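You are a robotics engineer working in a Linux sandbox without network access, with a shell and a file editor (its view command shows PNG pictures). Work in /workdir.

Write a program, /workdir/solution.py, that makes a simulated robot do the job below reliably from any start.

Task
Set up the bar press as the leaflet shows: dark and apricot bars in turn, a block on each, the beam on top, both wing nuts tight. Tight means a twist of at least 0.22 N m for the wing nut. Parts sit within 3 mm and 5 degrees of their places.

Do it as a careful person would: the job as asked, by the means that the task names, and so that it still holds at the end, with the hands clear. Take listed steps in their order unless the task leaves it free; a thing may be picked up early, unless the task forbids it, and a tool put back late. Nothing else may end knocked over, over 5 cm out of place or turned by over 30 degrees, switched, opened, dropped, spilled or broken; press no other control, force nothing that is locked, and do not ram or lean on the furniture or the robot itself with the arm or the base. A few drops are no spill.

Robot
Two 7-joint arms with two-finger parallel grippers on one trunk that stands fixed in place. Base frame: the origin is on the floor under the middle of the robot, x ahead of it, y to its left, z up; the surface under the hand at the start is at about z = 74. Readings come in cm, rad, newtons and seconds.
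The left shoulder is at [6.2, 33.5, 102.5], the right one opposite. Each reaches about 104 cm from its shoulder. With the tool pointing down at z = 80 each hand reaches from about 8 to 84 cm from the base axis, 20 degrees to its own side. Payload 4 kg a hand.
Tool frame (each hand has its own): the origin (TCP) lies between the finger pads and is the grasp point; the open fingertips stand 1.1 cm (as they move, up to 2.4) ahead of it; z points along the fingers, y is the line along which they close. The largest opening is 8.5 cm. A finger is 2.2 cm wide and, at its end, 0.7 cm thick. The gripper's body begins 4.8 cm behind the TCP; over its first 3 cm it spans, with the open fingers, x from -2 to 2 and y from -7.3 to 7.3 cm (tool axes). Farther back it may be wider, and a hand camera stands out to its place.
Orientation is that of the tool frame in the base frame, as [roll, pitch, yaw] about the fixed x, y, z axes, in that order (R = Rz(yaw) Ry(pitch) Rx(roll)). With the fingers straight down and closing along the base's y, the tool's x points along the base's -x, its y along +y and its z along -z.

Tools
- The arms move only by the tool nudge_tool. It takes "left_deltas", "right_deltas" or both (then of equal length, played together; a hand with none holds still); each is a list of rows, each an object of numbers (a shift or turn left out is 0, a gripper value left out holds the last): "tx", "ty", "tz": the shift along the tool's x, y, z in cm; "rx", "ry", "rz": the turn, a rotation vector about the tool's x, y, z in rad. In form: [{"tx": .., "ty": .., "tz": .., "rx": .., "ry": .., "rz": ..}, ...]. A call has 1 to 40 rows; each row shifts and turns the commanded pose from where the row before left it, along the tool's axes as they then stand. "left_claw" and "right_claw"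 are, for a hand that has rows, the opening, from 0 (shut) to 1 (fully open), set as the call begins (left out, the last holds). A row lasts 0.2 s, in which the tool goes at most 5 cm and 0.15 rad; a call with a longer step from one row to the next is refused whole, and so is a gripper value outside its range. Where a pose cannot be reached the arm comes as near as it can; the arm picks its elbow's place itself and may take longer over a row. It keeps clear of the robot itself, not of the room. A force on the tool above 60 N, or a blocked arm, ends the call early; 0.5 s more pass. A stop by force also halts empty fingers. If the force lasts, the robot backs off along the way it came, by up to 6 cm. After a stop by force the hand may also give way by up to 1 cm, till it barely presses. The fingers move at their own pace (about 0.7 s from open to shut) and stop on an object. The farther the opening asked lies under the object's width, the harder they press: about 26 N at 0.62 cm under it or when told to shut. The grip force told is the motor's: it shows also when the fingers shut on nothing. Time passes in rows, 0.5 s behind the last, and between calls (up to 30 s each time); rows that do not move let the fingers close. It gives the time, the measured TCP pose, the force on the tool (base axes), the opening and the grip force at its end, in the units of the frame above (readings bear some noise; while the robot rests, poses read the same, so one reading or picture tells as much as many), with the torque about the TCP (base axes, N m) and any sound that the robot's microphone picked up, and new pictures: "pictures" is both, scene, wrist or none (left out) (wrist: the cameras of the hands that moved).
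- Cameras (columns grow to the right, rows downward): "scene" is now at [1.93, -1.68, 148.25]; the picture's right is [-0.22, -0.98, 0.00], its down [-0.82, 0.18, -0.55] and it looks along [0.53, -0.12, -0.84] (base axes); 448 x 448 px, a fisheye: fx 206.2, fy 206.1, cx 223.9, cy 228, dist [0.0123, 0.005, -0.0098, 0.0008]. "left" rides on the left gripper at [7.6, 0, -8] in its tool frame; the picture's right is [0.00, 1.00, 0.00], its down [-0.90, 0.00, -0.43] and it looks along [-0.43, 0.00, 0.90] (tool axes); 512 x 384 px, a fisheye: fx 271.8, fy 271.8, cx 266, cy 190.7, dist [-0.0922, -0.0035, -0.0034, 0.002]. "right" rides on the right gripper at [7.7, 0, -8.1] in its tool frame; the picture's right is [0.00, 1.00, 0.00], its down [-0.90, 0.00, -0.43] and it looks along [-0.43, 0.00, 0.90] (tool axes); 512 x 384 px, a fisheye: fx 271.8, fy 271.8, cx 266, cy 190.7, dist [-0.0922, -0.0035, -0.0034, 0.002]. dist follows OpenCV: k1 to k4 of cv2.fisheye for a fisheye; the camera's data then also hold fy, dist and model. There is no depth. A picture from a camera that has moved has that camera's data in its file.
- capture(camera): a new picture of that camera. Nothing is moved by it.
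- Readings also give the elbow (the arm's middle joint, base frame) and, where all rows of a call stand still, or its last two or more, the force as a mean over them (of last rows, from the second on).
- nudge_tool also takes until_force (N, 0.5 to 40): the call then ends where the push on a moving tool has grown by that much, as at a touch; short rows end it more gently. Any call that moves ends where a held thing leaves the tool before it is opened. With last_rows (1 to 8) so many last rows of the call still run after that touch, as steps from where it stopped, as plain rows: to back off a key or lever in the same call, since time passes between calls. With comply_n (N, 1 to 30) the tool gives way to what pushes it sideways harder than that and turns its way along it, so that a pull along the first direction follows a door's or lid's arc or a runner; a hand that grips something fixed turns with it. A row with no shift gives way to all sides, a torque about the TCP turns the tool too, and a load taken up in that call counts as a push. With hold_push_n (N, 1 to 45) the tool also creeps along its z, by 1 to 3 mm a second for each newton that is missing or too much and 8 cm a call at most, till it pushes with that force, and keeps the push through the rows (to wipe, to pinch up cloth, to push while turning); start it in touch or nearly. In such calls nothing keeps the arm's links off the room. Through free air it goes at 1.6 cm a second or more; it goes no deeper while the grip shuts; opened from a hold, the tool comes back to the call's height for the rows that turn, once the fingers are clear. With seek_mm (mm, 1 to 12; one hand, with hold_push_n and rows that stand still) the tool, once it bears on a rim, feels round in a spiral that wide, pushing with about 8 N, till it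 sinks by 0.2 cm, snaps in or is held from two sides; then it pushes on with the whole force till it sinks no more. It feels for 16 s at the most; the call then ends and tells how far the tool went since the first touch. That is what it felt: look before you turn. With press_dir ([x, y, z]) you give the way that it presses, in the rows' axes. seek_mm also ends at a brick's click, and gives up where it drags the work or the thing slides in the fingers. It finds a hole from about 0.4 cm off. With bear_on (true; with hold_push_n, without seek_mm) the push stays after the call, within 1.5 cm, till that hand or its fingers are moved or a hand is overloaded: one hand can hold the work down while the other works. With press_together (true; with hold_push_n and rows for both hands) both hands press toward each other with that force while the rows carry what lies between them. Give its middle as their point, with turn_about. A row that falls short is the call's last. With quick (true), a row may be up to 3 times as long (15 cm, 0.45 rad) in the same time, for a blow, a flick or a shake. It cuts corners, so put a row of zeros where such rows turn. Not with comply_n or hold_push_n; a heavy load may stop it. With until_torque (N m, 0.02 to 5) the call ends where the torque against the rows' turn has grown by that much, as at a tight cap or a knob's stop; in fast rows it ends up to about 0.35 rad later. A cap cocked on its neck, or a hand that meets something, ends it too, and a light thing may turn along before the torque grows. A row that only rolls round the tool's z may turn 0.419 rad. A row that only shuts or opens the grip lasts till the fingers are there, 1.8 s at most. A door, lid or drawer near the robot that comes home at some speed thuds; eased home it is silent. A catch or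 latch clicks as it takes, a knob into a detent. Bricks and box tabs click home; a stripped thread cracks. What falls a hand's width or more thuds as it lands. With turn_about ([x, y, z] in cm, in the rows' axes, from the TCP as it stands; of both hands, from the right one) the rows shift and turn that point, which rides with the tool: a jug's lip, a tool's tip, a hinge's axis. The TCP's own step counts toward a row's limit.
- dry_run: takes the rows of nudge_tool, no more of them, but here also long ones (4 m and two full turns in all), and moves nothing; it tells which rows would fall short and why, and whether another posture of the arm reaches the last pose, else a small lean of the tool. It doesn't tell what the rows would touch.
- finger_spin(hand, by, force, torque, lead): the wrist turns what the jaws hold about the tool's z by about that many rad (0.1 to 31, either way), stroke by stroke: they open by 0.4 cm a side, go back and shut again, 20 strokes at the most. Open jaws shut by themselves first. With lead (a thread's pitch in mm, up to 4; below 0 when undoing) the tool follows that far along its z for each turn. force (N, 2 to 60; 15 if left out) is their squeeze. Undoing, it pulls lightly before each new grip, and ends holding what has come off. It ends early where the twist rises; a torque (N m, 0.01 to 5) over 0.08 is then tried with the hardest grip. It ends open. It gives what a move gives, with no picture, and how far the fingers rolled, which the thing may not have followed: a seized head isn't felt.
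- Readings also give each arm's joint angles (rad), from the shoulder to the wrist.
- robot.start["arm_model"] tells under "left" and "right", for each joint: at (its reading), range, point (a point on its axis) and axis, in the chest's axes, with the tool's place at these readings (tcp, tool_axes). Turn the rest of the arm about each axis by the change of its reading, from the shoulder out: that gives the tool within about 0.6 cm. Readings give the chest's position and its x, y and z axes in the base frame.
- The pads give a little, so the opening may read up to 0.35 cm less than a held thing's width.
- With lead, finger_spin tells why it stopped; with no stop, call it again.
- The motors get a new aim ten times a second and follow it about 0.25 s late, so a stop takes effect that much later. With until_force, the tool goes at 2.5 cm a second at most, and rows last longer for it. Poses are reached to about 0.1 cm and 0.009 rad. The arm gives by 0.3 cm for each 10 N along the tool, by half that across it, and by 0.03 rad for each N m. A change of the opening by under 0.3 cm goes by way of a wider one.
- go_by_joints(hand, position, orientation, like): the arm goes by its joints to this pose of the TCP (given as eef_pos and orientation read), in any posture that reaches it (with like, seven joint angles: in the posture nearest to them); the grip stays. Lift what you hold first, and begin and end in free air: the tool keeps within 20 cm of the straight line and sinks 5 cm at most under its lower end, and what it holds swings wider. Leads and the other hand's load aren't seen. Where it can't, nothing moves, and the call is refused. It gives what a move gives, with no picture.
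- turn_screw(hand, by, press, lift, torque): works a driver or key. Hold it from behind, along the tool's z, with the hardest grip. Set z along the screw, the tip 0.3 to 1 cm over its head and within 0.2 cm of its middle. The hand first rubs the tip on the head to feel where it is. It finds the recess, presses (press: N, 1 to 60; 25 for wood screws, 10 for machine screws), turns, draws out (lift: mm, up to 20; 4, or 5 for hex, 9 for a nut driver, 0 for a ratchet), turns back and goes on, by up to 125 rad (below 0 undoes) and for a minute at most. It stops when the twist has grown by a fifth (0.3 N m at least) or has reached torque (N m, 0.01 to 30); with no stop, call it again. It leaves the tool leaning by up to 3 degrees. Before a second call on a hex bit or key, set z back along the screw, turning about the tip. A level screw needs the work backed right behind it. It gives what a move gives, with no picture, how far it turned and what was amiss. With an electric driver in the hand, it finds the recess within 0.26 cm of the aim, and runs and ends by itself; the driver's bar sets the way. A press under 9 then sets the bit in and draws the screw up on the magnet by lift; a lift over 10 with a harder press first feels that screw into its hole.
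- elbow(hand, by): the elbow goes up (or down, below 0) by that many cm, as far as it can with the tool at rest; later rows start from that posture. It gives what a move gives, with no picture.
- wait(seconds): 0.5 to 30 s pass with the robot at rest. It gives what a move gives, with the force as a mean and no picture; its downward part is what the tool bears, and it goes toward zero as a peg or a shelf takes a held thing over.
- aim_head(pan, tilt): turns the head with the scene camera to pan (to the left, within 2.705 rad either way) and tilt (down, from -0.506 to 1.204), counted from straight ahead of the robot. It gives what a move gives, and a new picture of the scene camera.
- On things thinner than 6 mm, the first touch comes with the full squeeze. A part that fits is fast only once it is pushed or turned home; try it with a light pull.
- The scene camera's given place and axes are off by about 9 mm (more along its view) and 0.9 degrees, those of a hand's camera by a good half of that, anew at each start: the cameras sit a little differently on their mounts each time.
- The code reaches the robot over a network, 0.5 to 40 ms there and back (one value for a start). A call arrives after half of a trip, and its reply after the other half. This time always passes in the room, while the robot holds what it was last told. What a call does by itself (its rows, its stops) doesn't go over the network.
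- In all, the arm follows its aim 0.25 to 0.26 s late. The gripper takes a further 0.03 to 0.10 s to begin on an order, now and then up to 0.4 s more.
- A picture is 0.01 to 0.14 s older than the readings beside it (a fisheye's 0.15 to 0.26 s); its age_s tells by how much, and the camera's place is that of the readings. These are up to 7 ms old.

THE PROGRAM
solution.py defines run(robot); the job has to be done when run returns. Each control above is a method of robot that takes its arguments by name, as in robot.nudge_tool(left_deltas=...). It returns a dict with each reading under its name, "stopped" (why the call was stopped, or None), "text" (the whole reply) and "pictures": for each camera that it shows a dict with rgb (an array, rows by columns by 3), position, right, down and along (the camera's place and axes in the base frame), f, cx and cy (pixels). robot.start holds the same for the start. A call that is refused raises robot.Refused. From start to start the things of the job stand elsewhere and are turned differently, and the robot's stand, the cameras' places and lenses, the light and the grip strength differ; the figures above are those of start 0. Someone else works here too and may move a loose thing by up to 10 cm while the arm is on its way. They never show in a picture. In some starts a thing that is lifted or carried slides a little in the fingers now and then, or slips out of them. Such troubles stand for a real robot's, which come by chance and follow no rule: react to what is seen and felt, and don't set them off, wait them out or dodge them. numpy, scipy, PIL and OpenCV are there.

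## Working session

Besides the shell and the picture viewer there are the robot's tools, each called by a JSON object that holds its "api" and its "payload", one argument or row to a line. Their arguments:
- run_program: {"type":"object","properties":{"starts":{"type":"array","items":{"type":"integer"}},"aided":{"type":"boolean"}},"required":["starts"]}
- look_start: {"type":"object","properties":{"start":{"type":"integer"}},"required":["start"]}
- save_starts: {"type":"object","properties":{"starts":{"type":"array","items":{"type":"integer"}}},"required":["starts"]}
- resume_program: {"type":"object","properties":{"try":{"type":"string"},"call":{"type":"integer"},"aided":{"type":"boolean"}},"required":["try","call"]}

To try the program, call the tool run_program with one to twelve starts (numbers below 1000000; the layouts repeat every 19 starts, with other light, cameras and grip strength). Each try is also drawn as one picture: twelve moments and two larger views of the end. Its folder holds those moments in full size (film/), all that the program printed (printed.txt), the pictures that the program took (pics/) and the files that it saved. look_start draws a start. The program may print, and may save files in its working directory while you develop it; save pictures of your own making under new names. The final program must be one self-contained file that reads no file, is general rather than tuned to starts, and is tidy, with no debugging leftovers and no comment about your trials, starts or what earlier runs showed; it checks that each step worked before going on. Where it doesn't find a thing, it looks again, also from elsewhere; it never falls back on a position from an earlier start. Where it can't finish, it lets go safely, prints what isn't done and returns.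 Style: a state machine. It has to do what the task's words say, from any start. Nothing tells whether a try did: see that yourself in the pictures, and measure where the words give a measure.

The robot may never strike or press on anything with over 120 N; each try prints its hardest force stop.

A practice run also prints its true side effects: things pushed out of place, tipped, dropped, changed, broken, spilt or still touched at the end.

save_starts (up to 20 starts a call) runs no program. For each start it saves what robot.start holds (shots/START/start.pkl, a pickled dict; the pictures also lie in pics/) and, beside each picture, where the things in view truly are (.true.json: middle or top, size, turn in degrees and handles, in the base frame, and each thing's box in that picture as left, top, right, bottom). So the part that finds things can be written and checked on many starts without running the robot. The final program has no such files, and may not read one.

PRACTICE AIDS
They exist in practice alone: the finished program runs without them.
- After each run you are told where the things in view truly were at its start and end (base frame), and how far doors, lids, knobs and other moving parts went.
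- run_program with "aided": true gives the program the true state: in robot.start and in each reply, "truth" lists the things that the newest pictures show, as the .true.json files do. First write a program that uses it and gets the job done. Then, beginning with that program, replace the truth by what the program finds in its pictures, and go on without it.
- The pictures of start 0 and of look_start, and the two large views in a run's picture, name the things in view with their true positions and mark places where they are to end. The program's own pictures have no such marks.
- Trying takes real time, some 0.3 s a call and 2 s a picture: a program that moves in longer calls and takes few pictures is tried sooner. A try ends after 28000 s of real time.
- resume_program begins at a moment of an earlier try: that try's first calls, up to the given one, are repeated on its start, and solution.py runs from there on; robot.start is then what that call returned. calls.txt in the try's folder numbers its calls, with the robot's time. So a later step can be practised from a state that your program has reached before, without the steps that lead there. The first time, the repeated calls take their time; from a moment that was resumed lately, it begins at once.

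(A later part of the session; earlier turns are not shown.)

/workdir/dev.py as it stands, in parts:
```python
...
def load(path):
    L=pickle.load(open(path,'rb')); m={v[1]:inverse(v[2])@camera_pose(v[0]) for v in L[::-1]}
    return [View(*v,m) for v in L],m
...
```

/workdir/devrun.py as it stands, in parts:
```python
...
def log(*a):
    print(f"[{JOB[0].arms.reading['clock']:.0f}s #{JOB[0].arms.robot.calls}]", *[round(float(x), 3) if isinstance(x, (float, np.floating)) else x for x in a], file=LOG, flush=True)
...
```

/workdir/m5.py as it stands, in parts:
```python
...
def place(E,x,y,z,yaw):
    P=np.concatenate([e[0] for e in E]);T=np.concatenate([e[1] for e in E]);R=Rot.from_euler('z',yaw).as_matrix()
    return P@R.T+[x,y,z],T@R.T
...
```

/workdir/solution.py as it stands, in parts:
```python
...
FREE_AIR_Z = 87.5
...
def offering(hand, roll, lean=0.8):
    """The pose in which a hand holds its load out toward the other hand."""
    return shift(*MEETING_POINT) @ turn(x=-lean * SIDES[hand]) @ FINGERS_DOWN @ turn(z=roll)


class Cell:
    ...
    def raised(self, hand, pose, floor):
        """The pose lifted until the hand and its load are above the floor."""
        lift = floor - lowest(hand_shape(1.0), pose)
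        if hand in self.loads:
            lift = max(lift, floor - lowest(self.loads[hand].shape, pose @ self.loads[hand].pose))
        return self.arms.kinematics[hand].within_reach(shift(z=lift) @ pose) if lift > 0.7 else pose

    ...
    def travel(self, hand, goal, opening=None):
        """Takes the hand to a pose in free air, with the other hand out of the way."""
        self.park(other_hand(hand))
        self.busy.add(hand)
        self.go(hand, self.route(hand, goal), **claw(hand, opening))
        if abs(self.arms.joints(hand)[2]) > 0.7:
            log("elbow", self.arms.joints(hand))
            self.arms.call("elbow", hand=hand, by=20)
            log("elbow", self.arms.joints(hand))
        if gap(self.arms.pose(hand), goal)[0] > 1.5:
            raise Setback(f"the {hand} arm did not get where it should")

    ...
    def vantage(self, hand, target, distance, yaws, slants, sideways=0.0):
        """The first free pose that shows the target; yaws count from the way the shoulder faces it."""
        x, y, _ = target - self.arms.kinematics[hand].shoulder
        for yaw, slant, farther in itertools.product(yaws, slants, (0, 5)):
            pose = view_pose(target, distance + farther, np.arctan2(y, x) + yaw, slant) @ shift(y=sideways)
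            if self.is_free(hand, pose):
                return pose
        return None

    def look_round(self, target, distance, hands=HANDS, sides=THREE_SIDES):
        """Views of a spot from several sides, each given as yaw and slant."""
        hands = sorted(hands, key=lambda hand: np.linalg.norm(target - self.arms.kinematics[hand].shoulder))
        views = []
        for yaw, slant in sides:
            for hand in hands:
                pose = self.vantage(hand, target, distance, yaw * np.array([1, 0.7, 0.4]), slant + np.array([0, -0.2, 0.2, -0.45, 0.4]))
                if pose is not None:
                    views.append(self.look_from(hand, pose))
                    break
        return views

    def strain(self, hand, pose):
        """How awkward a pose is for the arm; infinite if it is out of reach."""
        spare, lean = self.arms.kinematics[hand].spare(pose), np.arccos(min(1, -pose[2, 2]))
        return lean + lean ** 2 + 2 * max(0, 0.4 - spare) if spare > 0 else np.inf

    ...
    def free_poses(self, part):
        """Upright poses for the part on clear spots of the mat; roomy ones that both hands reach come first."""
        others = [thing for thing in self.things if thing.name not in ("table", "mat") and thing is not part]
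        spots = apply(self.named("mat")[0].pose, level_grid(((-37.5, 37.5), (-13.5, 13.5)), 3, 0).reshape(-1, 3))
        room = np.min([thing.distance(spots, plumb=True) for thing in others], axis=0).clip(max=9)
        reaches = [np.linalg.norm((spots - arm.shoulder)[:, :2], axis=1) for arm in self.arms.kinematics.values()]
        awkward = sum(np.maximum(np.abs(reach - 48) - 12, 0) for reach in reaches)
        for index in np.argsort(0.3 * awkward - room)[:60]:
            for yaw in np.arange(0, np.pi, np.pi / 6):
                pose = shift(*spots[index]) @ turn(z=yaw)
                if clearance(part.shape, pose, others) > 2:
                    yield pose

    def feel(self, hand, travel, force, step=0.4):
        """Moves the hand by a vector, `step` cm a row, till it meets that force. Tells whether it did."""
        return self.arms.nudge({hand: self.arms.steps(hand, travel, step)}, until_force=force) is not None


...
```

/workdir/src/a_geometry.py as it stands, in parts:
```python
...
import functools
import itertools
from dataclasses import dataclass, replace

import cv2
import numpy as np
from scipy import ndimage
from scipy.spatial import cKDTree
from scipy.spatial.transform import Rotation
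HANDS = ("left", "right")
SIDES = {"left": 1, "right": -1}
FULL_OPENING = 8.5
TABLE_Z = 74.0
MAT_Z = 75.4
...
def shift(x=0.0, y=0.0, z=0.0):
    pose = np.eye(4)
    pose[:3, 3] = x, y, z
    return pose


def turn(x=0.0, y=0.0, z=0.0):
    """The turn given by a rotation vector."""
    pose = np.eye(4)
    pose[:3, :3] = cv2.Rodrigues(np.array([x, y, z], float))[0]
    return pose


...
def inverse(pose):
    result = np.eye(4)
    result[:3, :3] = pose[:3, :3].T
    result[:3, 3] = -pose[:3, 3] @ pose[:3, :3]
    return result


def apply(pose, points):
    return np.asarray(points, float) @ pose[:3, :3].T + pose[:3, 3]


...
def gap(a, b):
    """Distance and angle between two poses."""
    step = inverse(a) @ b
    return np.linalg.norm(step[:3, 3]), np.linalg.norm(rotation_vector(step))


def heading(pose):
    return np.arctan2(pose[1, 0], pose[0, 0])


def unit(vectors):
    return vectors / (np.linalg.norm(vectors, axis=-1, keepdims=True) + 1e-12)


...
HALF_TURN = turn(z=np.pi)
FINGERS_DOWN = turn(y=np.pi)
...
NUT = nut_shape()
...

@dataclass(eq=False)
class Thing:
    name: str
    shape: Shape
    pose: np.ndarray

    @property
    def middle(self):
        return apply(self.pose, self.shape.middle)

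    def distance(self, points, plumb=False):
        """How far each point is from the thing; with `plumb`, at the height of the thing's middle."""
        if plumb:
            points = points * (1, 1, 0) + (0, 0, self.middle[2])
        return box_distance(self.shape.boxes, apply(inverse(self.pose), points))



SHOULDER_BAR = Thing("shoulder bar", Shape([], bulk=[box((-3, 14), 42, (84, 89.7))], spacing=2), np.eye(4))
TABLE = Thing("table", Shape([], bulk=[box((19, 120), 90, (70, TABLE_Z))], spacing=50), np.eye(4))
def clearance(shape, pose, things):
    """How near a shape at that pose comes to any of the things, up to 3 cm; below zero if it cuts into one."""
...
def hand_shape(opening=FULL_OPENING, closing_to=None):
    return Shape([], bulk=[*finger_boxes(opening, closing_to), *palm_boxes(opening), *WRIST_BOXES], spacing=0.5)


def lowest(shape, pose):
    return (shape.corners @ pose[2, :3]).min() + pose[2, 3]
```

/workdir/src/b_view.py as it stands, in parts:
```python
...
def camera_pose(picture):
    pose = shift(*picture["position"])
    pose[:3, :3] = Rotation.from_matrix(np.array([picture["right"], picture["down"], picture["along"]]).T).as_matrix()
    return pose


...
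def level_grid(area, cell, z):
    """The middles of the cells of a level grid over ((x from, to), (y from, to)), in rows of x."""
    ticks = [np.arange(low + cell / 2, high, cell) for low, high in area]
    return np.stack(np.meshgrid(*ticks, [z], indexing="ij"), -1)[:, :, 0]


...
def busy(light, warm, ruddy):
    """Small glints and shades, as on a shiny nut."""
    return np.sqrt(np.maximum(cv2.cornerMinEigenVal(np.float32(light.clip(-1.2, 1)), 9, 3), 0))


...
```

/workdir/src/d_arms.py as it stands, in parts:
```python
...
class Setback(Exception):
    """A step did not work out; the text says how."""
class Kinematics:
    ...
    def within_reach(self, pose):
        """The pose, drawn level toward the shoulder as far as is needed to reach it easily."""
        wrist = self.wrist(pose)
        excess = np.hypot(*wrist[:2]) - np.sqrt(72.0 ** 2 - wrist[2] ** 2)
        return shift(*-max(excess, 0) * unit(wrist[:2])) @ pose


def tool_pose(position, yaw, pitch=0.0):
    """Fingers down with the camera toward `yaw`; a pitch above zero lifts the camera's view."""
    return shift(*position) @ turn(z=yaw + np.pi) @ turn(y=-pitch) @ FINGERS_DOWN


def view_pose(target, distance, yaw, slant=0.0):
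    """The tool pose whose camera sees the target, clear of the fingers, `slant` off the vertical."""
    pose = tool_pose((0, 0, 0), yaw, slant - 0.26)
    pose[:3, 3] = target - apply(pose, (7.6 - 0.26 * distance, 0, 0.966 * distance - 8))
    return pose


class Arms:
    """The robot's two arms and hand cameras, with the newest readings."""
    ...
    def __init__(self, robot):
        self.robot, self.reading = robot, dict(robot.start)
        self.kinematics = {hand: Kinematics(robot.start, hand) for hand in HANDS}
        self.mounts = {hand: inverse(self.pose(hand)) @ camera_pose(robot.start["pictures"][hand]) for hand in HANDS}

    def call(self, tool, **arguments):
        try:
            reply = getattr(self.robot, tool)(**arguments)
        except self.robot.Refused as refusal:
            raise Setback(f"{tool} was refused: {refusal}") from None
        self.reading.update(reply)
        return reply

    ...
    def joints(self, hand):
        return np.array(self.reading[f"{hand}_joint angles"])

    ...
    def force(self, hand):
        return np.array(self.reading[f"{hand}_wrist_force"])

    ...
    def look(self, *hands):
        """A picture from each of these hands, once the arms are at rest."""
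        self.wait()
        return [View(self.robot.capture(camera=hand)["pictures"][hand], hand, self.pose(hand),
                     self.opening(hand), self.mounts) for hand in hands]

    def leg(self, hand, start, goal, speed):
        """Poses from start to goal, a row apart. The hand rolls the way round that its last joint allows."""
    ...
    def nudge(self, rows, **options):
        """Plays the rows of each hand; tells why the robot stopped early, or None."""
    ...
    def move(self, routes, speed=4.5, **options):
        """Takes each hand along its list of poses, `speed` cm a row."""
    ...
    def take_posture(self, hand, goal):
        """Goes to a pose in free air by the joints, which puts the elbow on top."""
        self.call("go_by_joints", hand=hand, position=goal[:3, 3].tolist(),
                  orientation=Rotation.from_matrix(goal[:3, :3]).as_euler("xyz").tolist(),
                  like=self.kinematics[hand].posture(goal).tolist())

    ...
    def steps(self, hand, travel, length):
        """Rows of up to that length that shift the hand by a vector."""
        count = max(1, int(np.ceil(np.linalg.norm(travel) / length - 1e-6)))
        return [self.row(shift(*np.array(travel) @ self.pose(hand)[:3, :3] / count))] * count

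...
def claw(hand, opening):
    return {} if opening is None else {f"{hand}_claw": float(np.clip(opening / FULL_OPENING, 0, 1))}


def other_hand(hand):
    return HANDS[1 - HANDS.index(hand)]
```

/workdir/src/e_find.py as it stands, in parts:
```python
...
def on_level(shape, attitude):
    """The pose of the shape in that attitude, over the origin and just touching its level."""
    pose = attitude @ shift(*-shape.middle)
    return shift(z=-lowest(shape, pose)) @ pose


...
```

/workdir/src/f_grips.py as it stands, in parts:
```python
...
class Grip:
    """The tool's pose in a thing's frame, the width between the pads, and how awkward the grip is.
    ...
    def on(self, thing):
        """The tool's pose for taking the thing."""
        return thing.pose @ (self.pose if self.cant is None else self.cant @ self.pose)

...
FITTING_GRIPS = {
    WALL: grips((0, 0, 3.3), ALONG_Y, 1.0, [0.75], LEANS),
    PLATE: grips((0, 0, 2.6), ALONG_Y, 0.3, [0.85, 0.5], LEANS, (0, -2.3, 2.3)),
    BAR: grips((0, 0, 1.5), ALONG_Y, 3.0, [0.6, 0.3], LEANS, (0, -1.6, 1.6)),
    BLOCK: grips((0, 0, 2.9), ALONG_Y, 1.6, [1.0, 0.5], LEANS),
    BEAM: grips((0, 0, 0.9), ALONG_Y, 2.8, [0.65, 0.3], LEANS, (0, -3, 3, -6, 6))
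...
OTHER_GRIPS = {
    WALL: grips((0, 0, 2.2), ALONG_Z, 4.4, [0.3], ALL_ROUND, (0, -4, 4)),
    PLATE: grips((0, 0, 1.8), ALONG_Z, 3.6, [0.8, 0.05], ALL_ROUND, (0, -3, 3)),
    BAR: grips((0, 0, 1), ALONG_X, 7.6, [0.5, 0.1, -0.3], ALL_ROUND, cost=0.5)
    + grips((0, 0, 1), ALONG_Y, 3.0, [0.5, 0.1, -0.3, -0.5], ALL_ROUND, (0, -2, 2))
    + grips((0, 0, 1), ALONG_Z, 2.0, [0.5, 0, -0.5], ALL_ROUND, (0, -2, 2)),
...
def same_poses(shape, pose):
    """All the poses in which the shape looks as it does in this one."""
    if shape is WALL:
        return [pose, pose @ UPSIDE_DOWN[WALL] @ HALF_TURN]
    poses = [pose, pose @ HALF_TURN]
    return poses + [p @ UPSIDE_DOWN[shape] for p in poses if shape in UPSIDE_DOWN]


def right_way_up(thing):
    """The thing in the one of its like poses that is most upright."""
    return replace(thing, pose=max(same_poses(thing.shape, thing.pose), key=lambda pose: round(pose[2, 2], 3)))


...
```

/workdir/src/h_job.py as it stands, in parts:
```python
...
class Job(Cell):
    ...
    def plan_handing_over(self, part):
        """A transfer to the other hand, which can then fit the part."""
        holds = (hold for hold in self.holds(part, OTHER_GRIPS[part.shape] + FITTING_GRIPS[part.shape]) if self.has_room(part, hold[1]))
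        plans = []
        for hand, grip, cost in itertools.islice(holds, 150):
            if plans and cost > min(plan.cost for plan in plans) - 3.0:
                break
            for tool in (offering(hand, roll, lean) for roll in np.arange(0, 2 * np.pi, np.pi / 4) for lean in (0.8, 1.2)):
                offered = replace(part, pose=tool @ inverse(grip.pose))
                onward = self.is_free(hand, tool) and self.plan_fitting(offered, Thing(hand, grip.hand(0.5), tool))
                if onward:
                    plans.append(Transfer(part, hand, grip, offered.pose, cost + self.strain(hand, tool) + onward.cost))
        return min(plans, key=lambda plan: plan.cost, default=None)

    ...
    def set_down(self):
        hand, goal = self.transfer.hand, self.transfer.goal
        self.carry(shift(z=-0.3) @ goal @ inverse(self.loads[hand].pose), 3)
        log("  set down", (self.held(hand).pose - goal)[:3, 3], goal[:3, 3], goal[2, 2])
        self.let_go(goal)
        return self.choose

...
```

```bash
cd /workdir; python - <<'P'
p='src/f_grips.py'; s=open(p).read()
s=s[:s.index("@dataclass\nclass Transfer")]+'''@dataclass
class Transfer:
    """A way to carry a thing: the hand, its grip, the pose in which the thing is let go, and what for."""
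    thing: Thing
    hand: str
    grip: Grip
    goal: np.ndarray
    cost: float
    purpose: str = "fit"
'''
open(p,'w').write(s)
p='src/a_geometry.py'; s=open(p).read()
s=s.replace("import itertools\n","import itertools\nfrom collections import Counter\n").replace("from scipy import ndimage\n","")
open(p,'w').write(s)
p='src/d_arms.py'; s=open(p).read()
s=s.replace('''        self.mounts = {hand: inverse(self.pose(hand)) @ camera_pose(robot.start["pictures"][hand]) for hand in HANDS}
''','''        self.given_mounts = {hand: inverse(self.pose(hand)) @ camera_pose(robot.start["pictures"][hand]) for hand in HANDS}
        self.mounts = dict(self.given_mounts)
''')
open(p,'w').write(s)
P
cat > src/g_cell.py <<'P'
# ---------------------------------------------------------------- moving about the table

PARKS = {"left": tool_pose((32, 48, 104), 0.5), "right": tool_pose((32, -48, 104), -0.5)}
SURVEY = {"left": [(36, 36), (64, 36), (64, 10), (36, 10)], "right": [(36, -16), (64, -16), (64, -44), (36, -44)]}
THREE_SIDES = ((1.9, 0.5), (0, 0.15), (-1.9, 0.45))
SIX_SIDES = ((2.0, 0.6), (1.0, 0.55), (0, 0.05), (0, -0.5), (-1.0, 0.55), (-2.0, 0.6))


class Cell:
    """The arms among the known things. As a rule one hand works while the other is parked."""

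    def __init__(self, robot):
        self.arms = Arms(robot)
        self.things = [TABLE, SHOULDER_BAR]
        self.loads = {}
        self.busy = set(HANDS)
        self.sweeps = 0

    def named(self, *names):
        return [thing for thing in self.things if thing.name in names]

    def apart_from(self, part):
        return [thing for thing in self.things if thing is not part]

    def held(self, hand):
        """The hand's load, with its pose in the base frame."""
        return replace(self.loads[hand], pose=self.arms.pose(hand) @ self.loads[hand].pose)

    def is_free(self, hand, pose, also=()):
        return self.arms.kinematics[hand].spare(pose) > 0 and clearance(hand_shape(), pose, [*self.things, *also]) > 1

    def raised(self, hand, pose, floor):
        """The pose lifted until the hand and its load are above the floor."""
        lift = floor - lowest(hand_shape(1.0), pose)
        if hand in self.loads:
            lift = max(lift, floor - lowest(self.loads[hand].shape, pose @ self.loads[hand].pose))
        return self.arms.kinematics[hand].within_reach(shift(z=lift) @ pose) if lift > 0.7 else pose

    def route(self, hand, goal):
        """Up and across to the goal or a pose over it; higher if the leaflet is in the way."""
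        start = self.arms.pose(hand)
        for floor in FREE_AIR_Z + np.array([0, 7, 14]):
            up, over = self.raised(hand, start, floor), self.raised(hand, goal, floor)
            across = self.arms.leg(hand, up, over, 4.5)
            if all(clearance(hand_shape(), pose, self.named("leaflet")) > 1 for pose in across[::2]):
                break
        return [over] if up is start else [up, over]

    def go(self, hand, route, **options):
        stopped = self.arms.move({hand: route}, **options)
        if stopped:
            raise Setback(f"the {hand} arm was {stopped}")

    def feel(self, hand, travel, force, step=0.4):
        """Moves the hand by a vector, `step` cm a row, till it meets that force. Tells whether it did."""
        return self.arms.nudge({hand: self.arms.steps(hand, travel, step)}, until_force=force) is not None

    def park(self, hand):
        if hand in self.busy:
            self.go(hand, self.route(hand, PARKS[hand]))
            self.busy.remove(hand)

    def travel(self, hand, goal, opening=None, alone=True):
        """Takes the hand to a pose, swiftly through free air and gently down among the things."""
        if alone:
            self.park(other_hand(hand))
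        self.busy.add(hand)
        route = self.route(hand, goal)
        self.go(hand, route, **claw(hand, opening))
        if abs(self.arms.joints(hand)[2]) > 0.7:
            log("elbow", self.arms.joints(hand))
            self.arms.call("elbow", hand=hand, by=20)
        if route[-1] is not goal:
            self.go(hand, [goal], speed=2, until_force=10)
        if gap(self.arms.pose(hand), goal)[0] > 1.5:
            raise Setback(f"the {hand} arm did not get where it should")

    def look_from(self, hand, pose, alone=True):
        self.travel(hand, pose, FULL_OPENING, alone)
        return self.arms.look(hand)[0]

    def vantage(self, hand, target, distance, yaws, slants, sideways=0.0, also=()):
        """The first free pose that shows the target; yaws count from the way the shoulder faces it."""
        x, y, _ = target - self.arms.kinematics[hand].shoulder
        for yaw, slant, farther in itertools.product(yaws, slants, (0, 5)):
            pose = view_pose(target, distance + farther, np.arctan2(y, x) + yaw, slant) @ shift(y=sideways)
            if self.is_free(hand, pose, also):
                return pose
        return None

    def nearest_hands(self, point):
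        return sorted(HANDS, key=lambda hand: np.linalg.norm(point - self.arms.kinematics[hand].shoulder))

    def look_round(self, target, distance, hands=None, sides=THREE_SIDES):
        """Views of a spot from several sides, each given as yaw and slant."""
        views = []
        for yaw, slant in sides:
            for hand in hands or self.nearest_hands(target):
                pose = self.vantage(hand, target, distance, yaw * np.array([1, 0.7, 0.4]), slant + np.array([0, -0.2, 0.2, -0.45, 0.4]))
                if pose is not None:
                    views.append(self.look_from(hand, pose))
                    break
        return views

    def sweep(self):
        """Views of the whole table from both hands, each time from somewhat different spots."""
        back, views = 4 * (self.sweeps % 3), []
        self.sweeps += 1
        self.busy = set(HANDS)
        for hand in HANDS:
            self.go(hand, [self.raised(hand, self.arms.pose(hand), FREE_AIR_Z + 7)], **claw(hand, FULL_OPENING))
        for spots in zip(*SURVEY.values()):
            poses = {hand: view_pose(np.array([x - back, y, MAT_Z]), 36, 0, 0.09 + back / 30) for hand, (x, y) in zip(HANDS, spots)}
            if views:
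                self.arms.move({hand: [pose] for hand, pose in poses.items()})
            else:
                for hand, pose in poses.items():
                    self.arms.take_posture(hand, pose)
            views += self.arms.look(*HANDS)
        return views
P
cat > src/g_plan.py <<'P'
# ---------------------------------------------------------------- planning

MEETING_POINT = (42, 0, 96)
HAND_GAP = 0.6
STAND_OFF = 12.0
HOVER = 3.5


def offering(hand, roll, lean):
    """The pose in which a hand holds its load out toward the other hand."""
    return shift(*MEETING_POINT) @ turn(x=-lean * SIDES[hand]) @ FINGERS_DOWN @ turn(z=roll)


def attitude_of(thing):
    """How the thing is tilted, whichever way it faces."""
    return turn(z=-heading(thing.pose)) @ shift(*-thing.pose[:3, 3]) @ thing.pose


class Planner(Cell):
    """Works out how `part` gets to `place`: which hand takes it how, and where to."""

    def __init__(self, robot):
        super().__init__(robot)
        self.base = self.place = self.part = self.transfer = None
        self.failures = Counter()

    def strain(self, hand, pose):
        """How awkward a pose is for the arm; infinite if it is out of reach."""
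        spare, lean = self.arms.kinematics[hand].spare(pose), np.arccos(min(1, -pose[2, 2]))
        return lean + lean ** 2 + 2 * max(0, 0.4 - spare) if spare > 0 else np.inf

    def is_held(self, part):
        return part is self.part and bool(self.loads)

    def holds(self, part, to_fit, hands=HANDS):
        """The hands and grips that reach the part, each with its cost; the easiest come first."""
        choices = FITTING_GRIPS[part.shape] + ([] if to_fit else OTHER_GRIPS[part.shape])
        if self.is_held(part):
            (hand, load), = self.loads.items()
            grip = Grip(inverse(load.pose), self.transfer.grip.width, 0.0)
            suits = grip.width == choices[0].width and (part.shape is not NUT or load.pose[2, 2] < -0.998)
            return [(hand, grip, 0.0)] if suits or not to_fit else []
        found = []
        for grip in choices:
            tool = grip.on(part)
            if tool[2, 2] < -0.4 and lowest(grip.hand(0.45), tool) > TABLE_Z - 0.1:
                found += [(hand, grip, grip.cost + self.strain(hand, tool) + self.failures[hand, grip]) for hand in hands]
        return sorted((hold for hold in found if hold[2] < np.inf), key=lambda hold: hold[2])

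    def has_room(self, part, grip, giver=None):
        """Whether the open hand can come in round the part, also beside a hand that gives it."""
        hand, tool = grip.hand(0.45), grip.on(part)
        things = self.apart_from(part) + [part]
        if giver:
            taker, far = other_hand(giver.name), tool @ shift(z=-STAND_OFF)
            if (SIDES[taker] * (giver.pose - tool)[1, 2] < 0.3 or self.strain(taker, far) == np.inf
                    or any(clearance(hand, tool @ shift(z=-back), [giver]) < HAND_GAP for back in (0, 3, 6))):
                return False
        return self.is_held(part) or all(clearance(hand, shift(z=0.1) @ tool @ shift(z=-back), things) > 0.1 for back in (0, HOVER))

    def plan(self, part, goals, purpose, giver=None, rise=3.0, drop=0.0):
        """The easiest transfer of the part to one of the goals in which the hand touches nothing else, or None.

        The hand has to reach `rise` above the goal, and may let go up to `drop` above it.
        """
        options, goals = [], np.array(goals).reshape(-1, 4, 4)
        for hand, grip, cost in self.holds(part, purpose == "fit", [other_hand(giver.name)] if giver else HANDS):
            ends = goals @ grip.pose
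            heights = (ends[:, 2, :3] @ grip.hand(0.25).corners.T).min(1) + ends[:, 2, 3]
            options += [Transfer(part, hand, grip, goals[k], cost + self.strain(hand, shift(z=rise) @ ends[k]), purpose)
                        for k in np.flatnonzero((ends[:, 2, 2] < -0.3) & (heights > MAT_Z + 0.1))]
        has_room = functools.cache(lambda grip: self.has_room(part, grip, giver))
        for option in sorted((option for option in options if option.cost < np.inf), key=lambda option: option.cost):
            for height in np.arange(drop * 0.8, drop + 0.01, 0.1) if has_room(option.grip) else ():
                goal = shift(z=height) @ option.goal
                if clearance(option.grip.hand(0.25), goal @ option.grip.pose, self.apart_from(part)) > 0.1:
                    return replace(option, goal=goal)
        return None

    def plan_fitting(self, part, giver=None):
        seat = self.base.pose @ self.place.seat
        goals = same_poses(part.shape, seat)
        if part.shape is NUT:  # a far stud is reached with the hand leaning a little
            leans = [turn(*lean * unit(np.cross(seat[:3, 3] - arm.shoulder, (0, 0, 1))))
                     for arm in self.arms.kinematics.values() for lean in (0, 0.04, 0.07, 0.1)]
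            goals = [shift(*seat[:3, 3]) @ lean @ turn(z=yaw) for lean in leans for yaw in np.arange(0, 2 * np.pi, np.pi / 3)]
        return self.plan(part, goals, "fit", giver, self.place.entry + 1, self.place.drop)

    def free_poses(self, part):
        """Upright poses for the part on clear spots of the mat; roomy ones that both hands reach come first."""
        others = [thing for thing in self.apart_from(part) if thing.name not in ("table", "mat")]
        spots = apply(self.named("mat")[0].pose, level_grid(((-37.5, 37.5), (-13.5, 13.5)), 3, 0).reshape(-1, 3))
        room = np.min([thing.distance(spots, plumb=True) for thing in others], axis=0).clip(max=9)
        reaches = [np.linalg.norm((spots - arm.shoulder)[:, :2], axis=1) for arm in self.arms.kinematics.values()]
        awkward = sum(np.maximum(np.abs(reach - 48) - 12, 0) for reach in reaches)
        poses = (shift(*spots[index]) @ turn(z=yaw) for index in np.argsort(0.3 * awkward - room)[:60]
                 for yaw in np.arange(0, np.pi, np.pi / 6))
        return list(itertools.islice((pose for pose in poses if clearance(part.shape, pose, others) > 2), 90))

    def handy_poses(self, part):
        """Free poses from which the part can be fitted."""
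        poses, known = self.free_poses(part), self.things
        self.things = self.apart_from(part)
        handy = list(itertools.islice((pose for pose in poses if self.plan_fitting(replace(part, pose=pose))), 18))
        self.things = known
        return handy

    def plan_setting_down(self, part, spots, attitude):
        return self.plan(part, [goal for spot in spots for flip in (np.eye(4), HALF_TURN)
                                for goal in same_poses(part.shape, spot @ flip @ on_level(part.shape, attitude))], "set down")

    def can_offer(self, hand, tool, part):
        """Whether there is room for the hand and for the part that it holds out."""
        return self.is_free(hand, tool) and clearance(part.shape, part.pose, self.apart_from(self.part)) > 1

    def plan_handing_over(self, part):
        """A transfer to the other hand, which can then fit the part."""
        plans = []
        for hand, grip, cost in itertools.islice((hold for hold in self.holds(part, False) if self.has_room(part, hold[1])), 150):
            if plans and cost > min(plan.cost for plan in plans) - 3.0:
                break
            for tool in (offering(hand, roll, lean) for roll in np.arange(0, 2 * np.pi, np.pi / 6) for lean in (0.8, 1.2)):
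                offered = replace(part, pose=tool @ inverse(grip.pose))
                onward = self.can_offer(hand, tool, offered) and self.plan_fitting(right_way_up(offered), Thing(hand, grip.hand(0.5), tool))
                if onward:
                    plans.append(Transfer(part, hand, grip, offered.pose, cost + self.strain(hand, tool) + onward.cost, "hand over"))
        return min(plans, key=lambda plan: plan.cost, default=None)

    def ways(self, part):
        """The ways to go on with a part, best first: fit it, stand it up, hand it over, or bring it to a handier spot."""
        yield self.plan_fitting(part)
        spots, tipping = self.handy_poses(part), np.arctan2(part.shape.high[1], part.shape.middle[2])
        for tilt in (0, 0.3, -0.3, 0.45, -0.45):
            if abs(tilt) + 0.1 < tipping:
                yield self.plan_setting_down(part, spots, turn(x=tilt))
        yield self.plan_handing_over(part)
        yield self.plan_setting_down(part, spots, attitude_of(part))

    def make_plan(self):
        transfer = next(filter(None, self.ways(self.part)), None)
        if not transfer:
            raise Setback(f"there is no way to take the {self.part.name}")
        self.transfer = transfer
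        log("  plan", transfer.purpose, transfer.hand, transfer.grip.width, transfer.cost, "at", self.part.middle, "tilt", np.degrees(np.arccos(self.part.pose[2, 2].clip(-1, 1))), "grip", transfer.grip.pose[:3, 3], transfer.grip.pose[:3, 2])
P
cat v/t10a.txt v/t10b.txt | cut -c1-250
```

```text
13:2a plate
  locate plate 5 [(7, 1.39, 0.79, 2.0, 0.0, [56.8, 1.0, 79.6]), (0, 1.38, 0.79, 1.95, 0.0, [56.8, 1.0, 79.6]), (12, 1.38, 0.77, 2.01, 0.0, [56.8, 1.0, 79.6])]
    27s [([56.8, 1.0, 79.6], 0)]
13:5a plate
  locate plate 3 [(2, 1.45, 0.82, 2.09, 0.0, [56.8, 8.2, 79.6]), (4, 1.45, 0.82, 2.09, 0.0, [56.8, 8.2, 79.6]), (7, 1.45, 0.82, 2.1, 0.0, [56.8, 8.2, 79.6])]
    30s [([56.9, 8.2, 79.6], 0)]
  locate plate 0 [(1, 0.85, 0.31, 1.8, 0.0, [61.5, 24.3, 78.9]), (9, 0.72, 0.23, 1.64, 0.0, [61.5, 24.4, 78.5]), (2, 0.71, 0.21, 1.66, 0.0, [61.5, 24.4, 78.5])]
13:6h plate
  locate plate 3 [(4, 1.5, 0.79, 2.37, 0.0, [56.2, -6.3, 81.3]), (8, 1.5, 0.79, 2.37, 0.0, [56.2, -6.3, 81.3]), (7, 1.5, 0.79, 2.37, 0.0, [56.2, -6.3, 81.3])]
    32s [([56.2, -6.3, 81.3], 31)]
13:3h plate
  locate plate 4 [(9, 1.56, 0.83, 2.43, 0.0, [57.8, 5.4, 81.5]), (6, 1.56, 0.83, 2.43, 0.0, [57.8, 5.4, 81.5]), (14, 1.56, 0.83, 2.43, 0.0, [57.8, 5.4, 81.5])]
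    31s [([56.6, -7.1, 79.7], 90), ([57.8, 5.4, 81.5], 31)]
18:11a block
  locate block 4 [(11, 1.34, 0.78, 1.89, 0.0, [57.2, 1.4, 82.3]), (14, 1.34, 0.77, 1.9, 0.0, [57.2, 1.4, 82.3]), (7, 1.34, 0.77, 1.9, 0.0, [57.2, 1.4, 82.3])]
    53s [([57.1, 1.4, 82.3], 11)]
18:14h block
  locate block 4 [(14, 1.26, 0.72, 1.81, 0.0, [56.7, -9.2, 82.2]), (7, 1.26, 0.72, 1.81, 0.0, [56.7, -9.2, 82.2]), (5, 1.26, 0.72, 1.81, 0.0, [56.7, -9.2, 82.2])]
    56s [([56.7, -9.2, 82.3], 11)]
```

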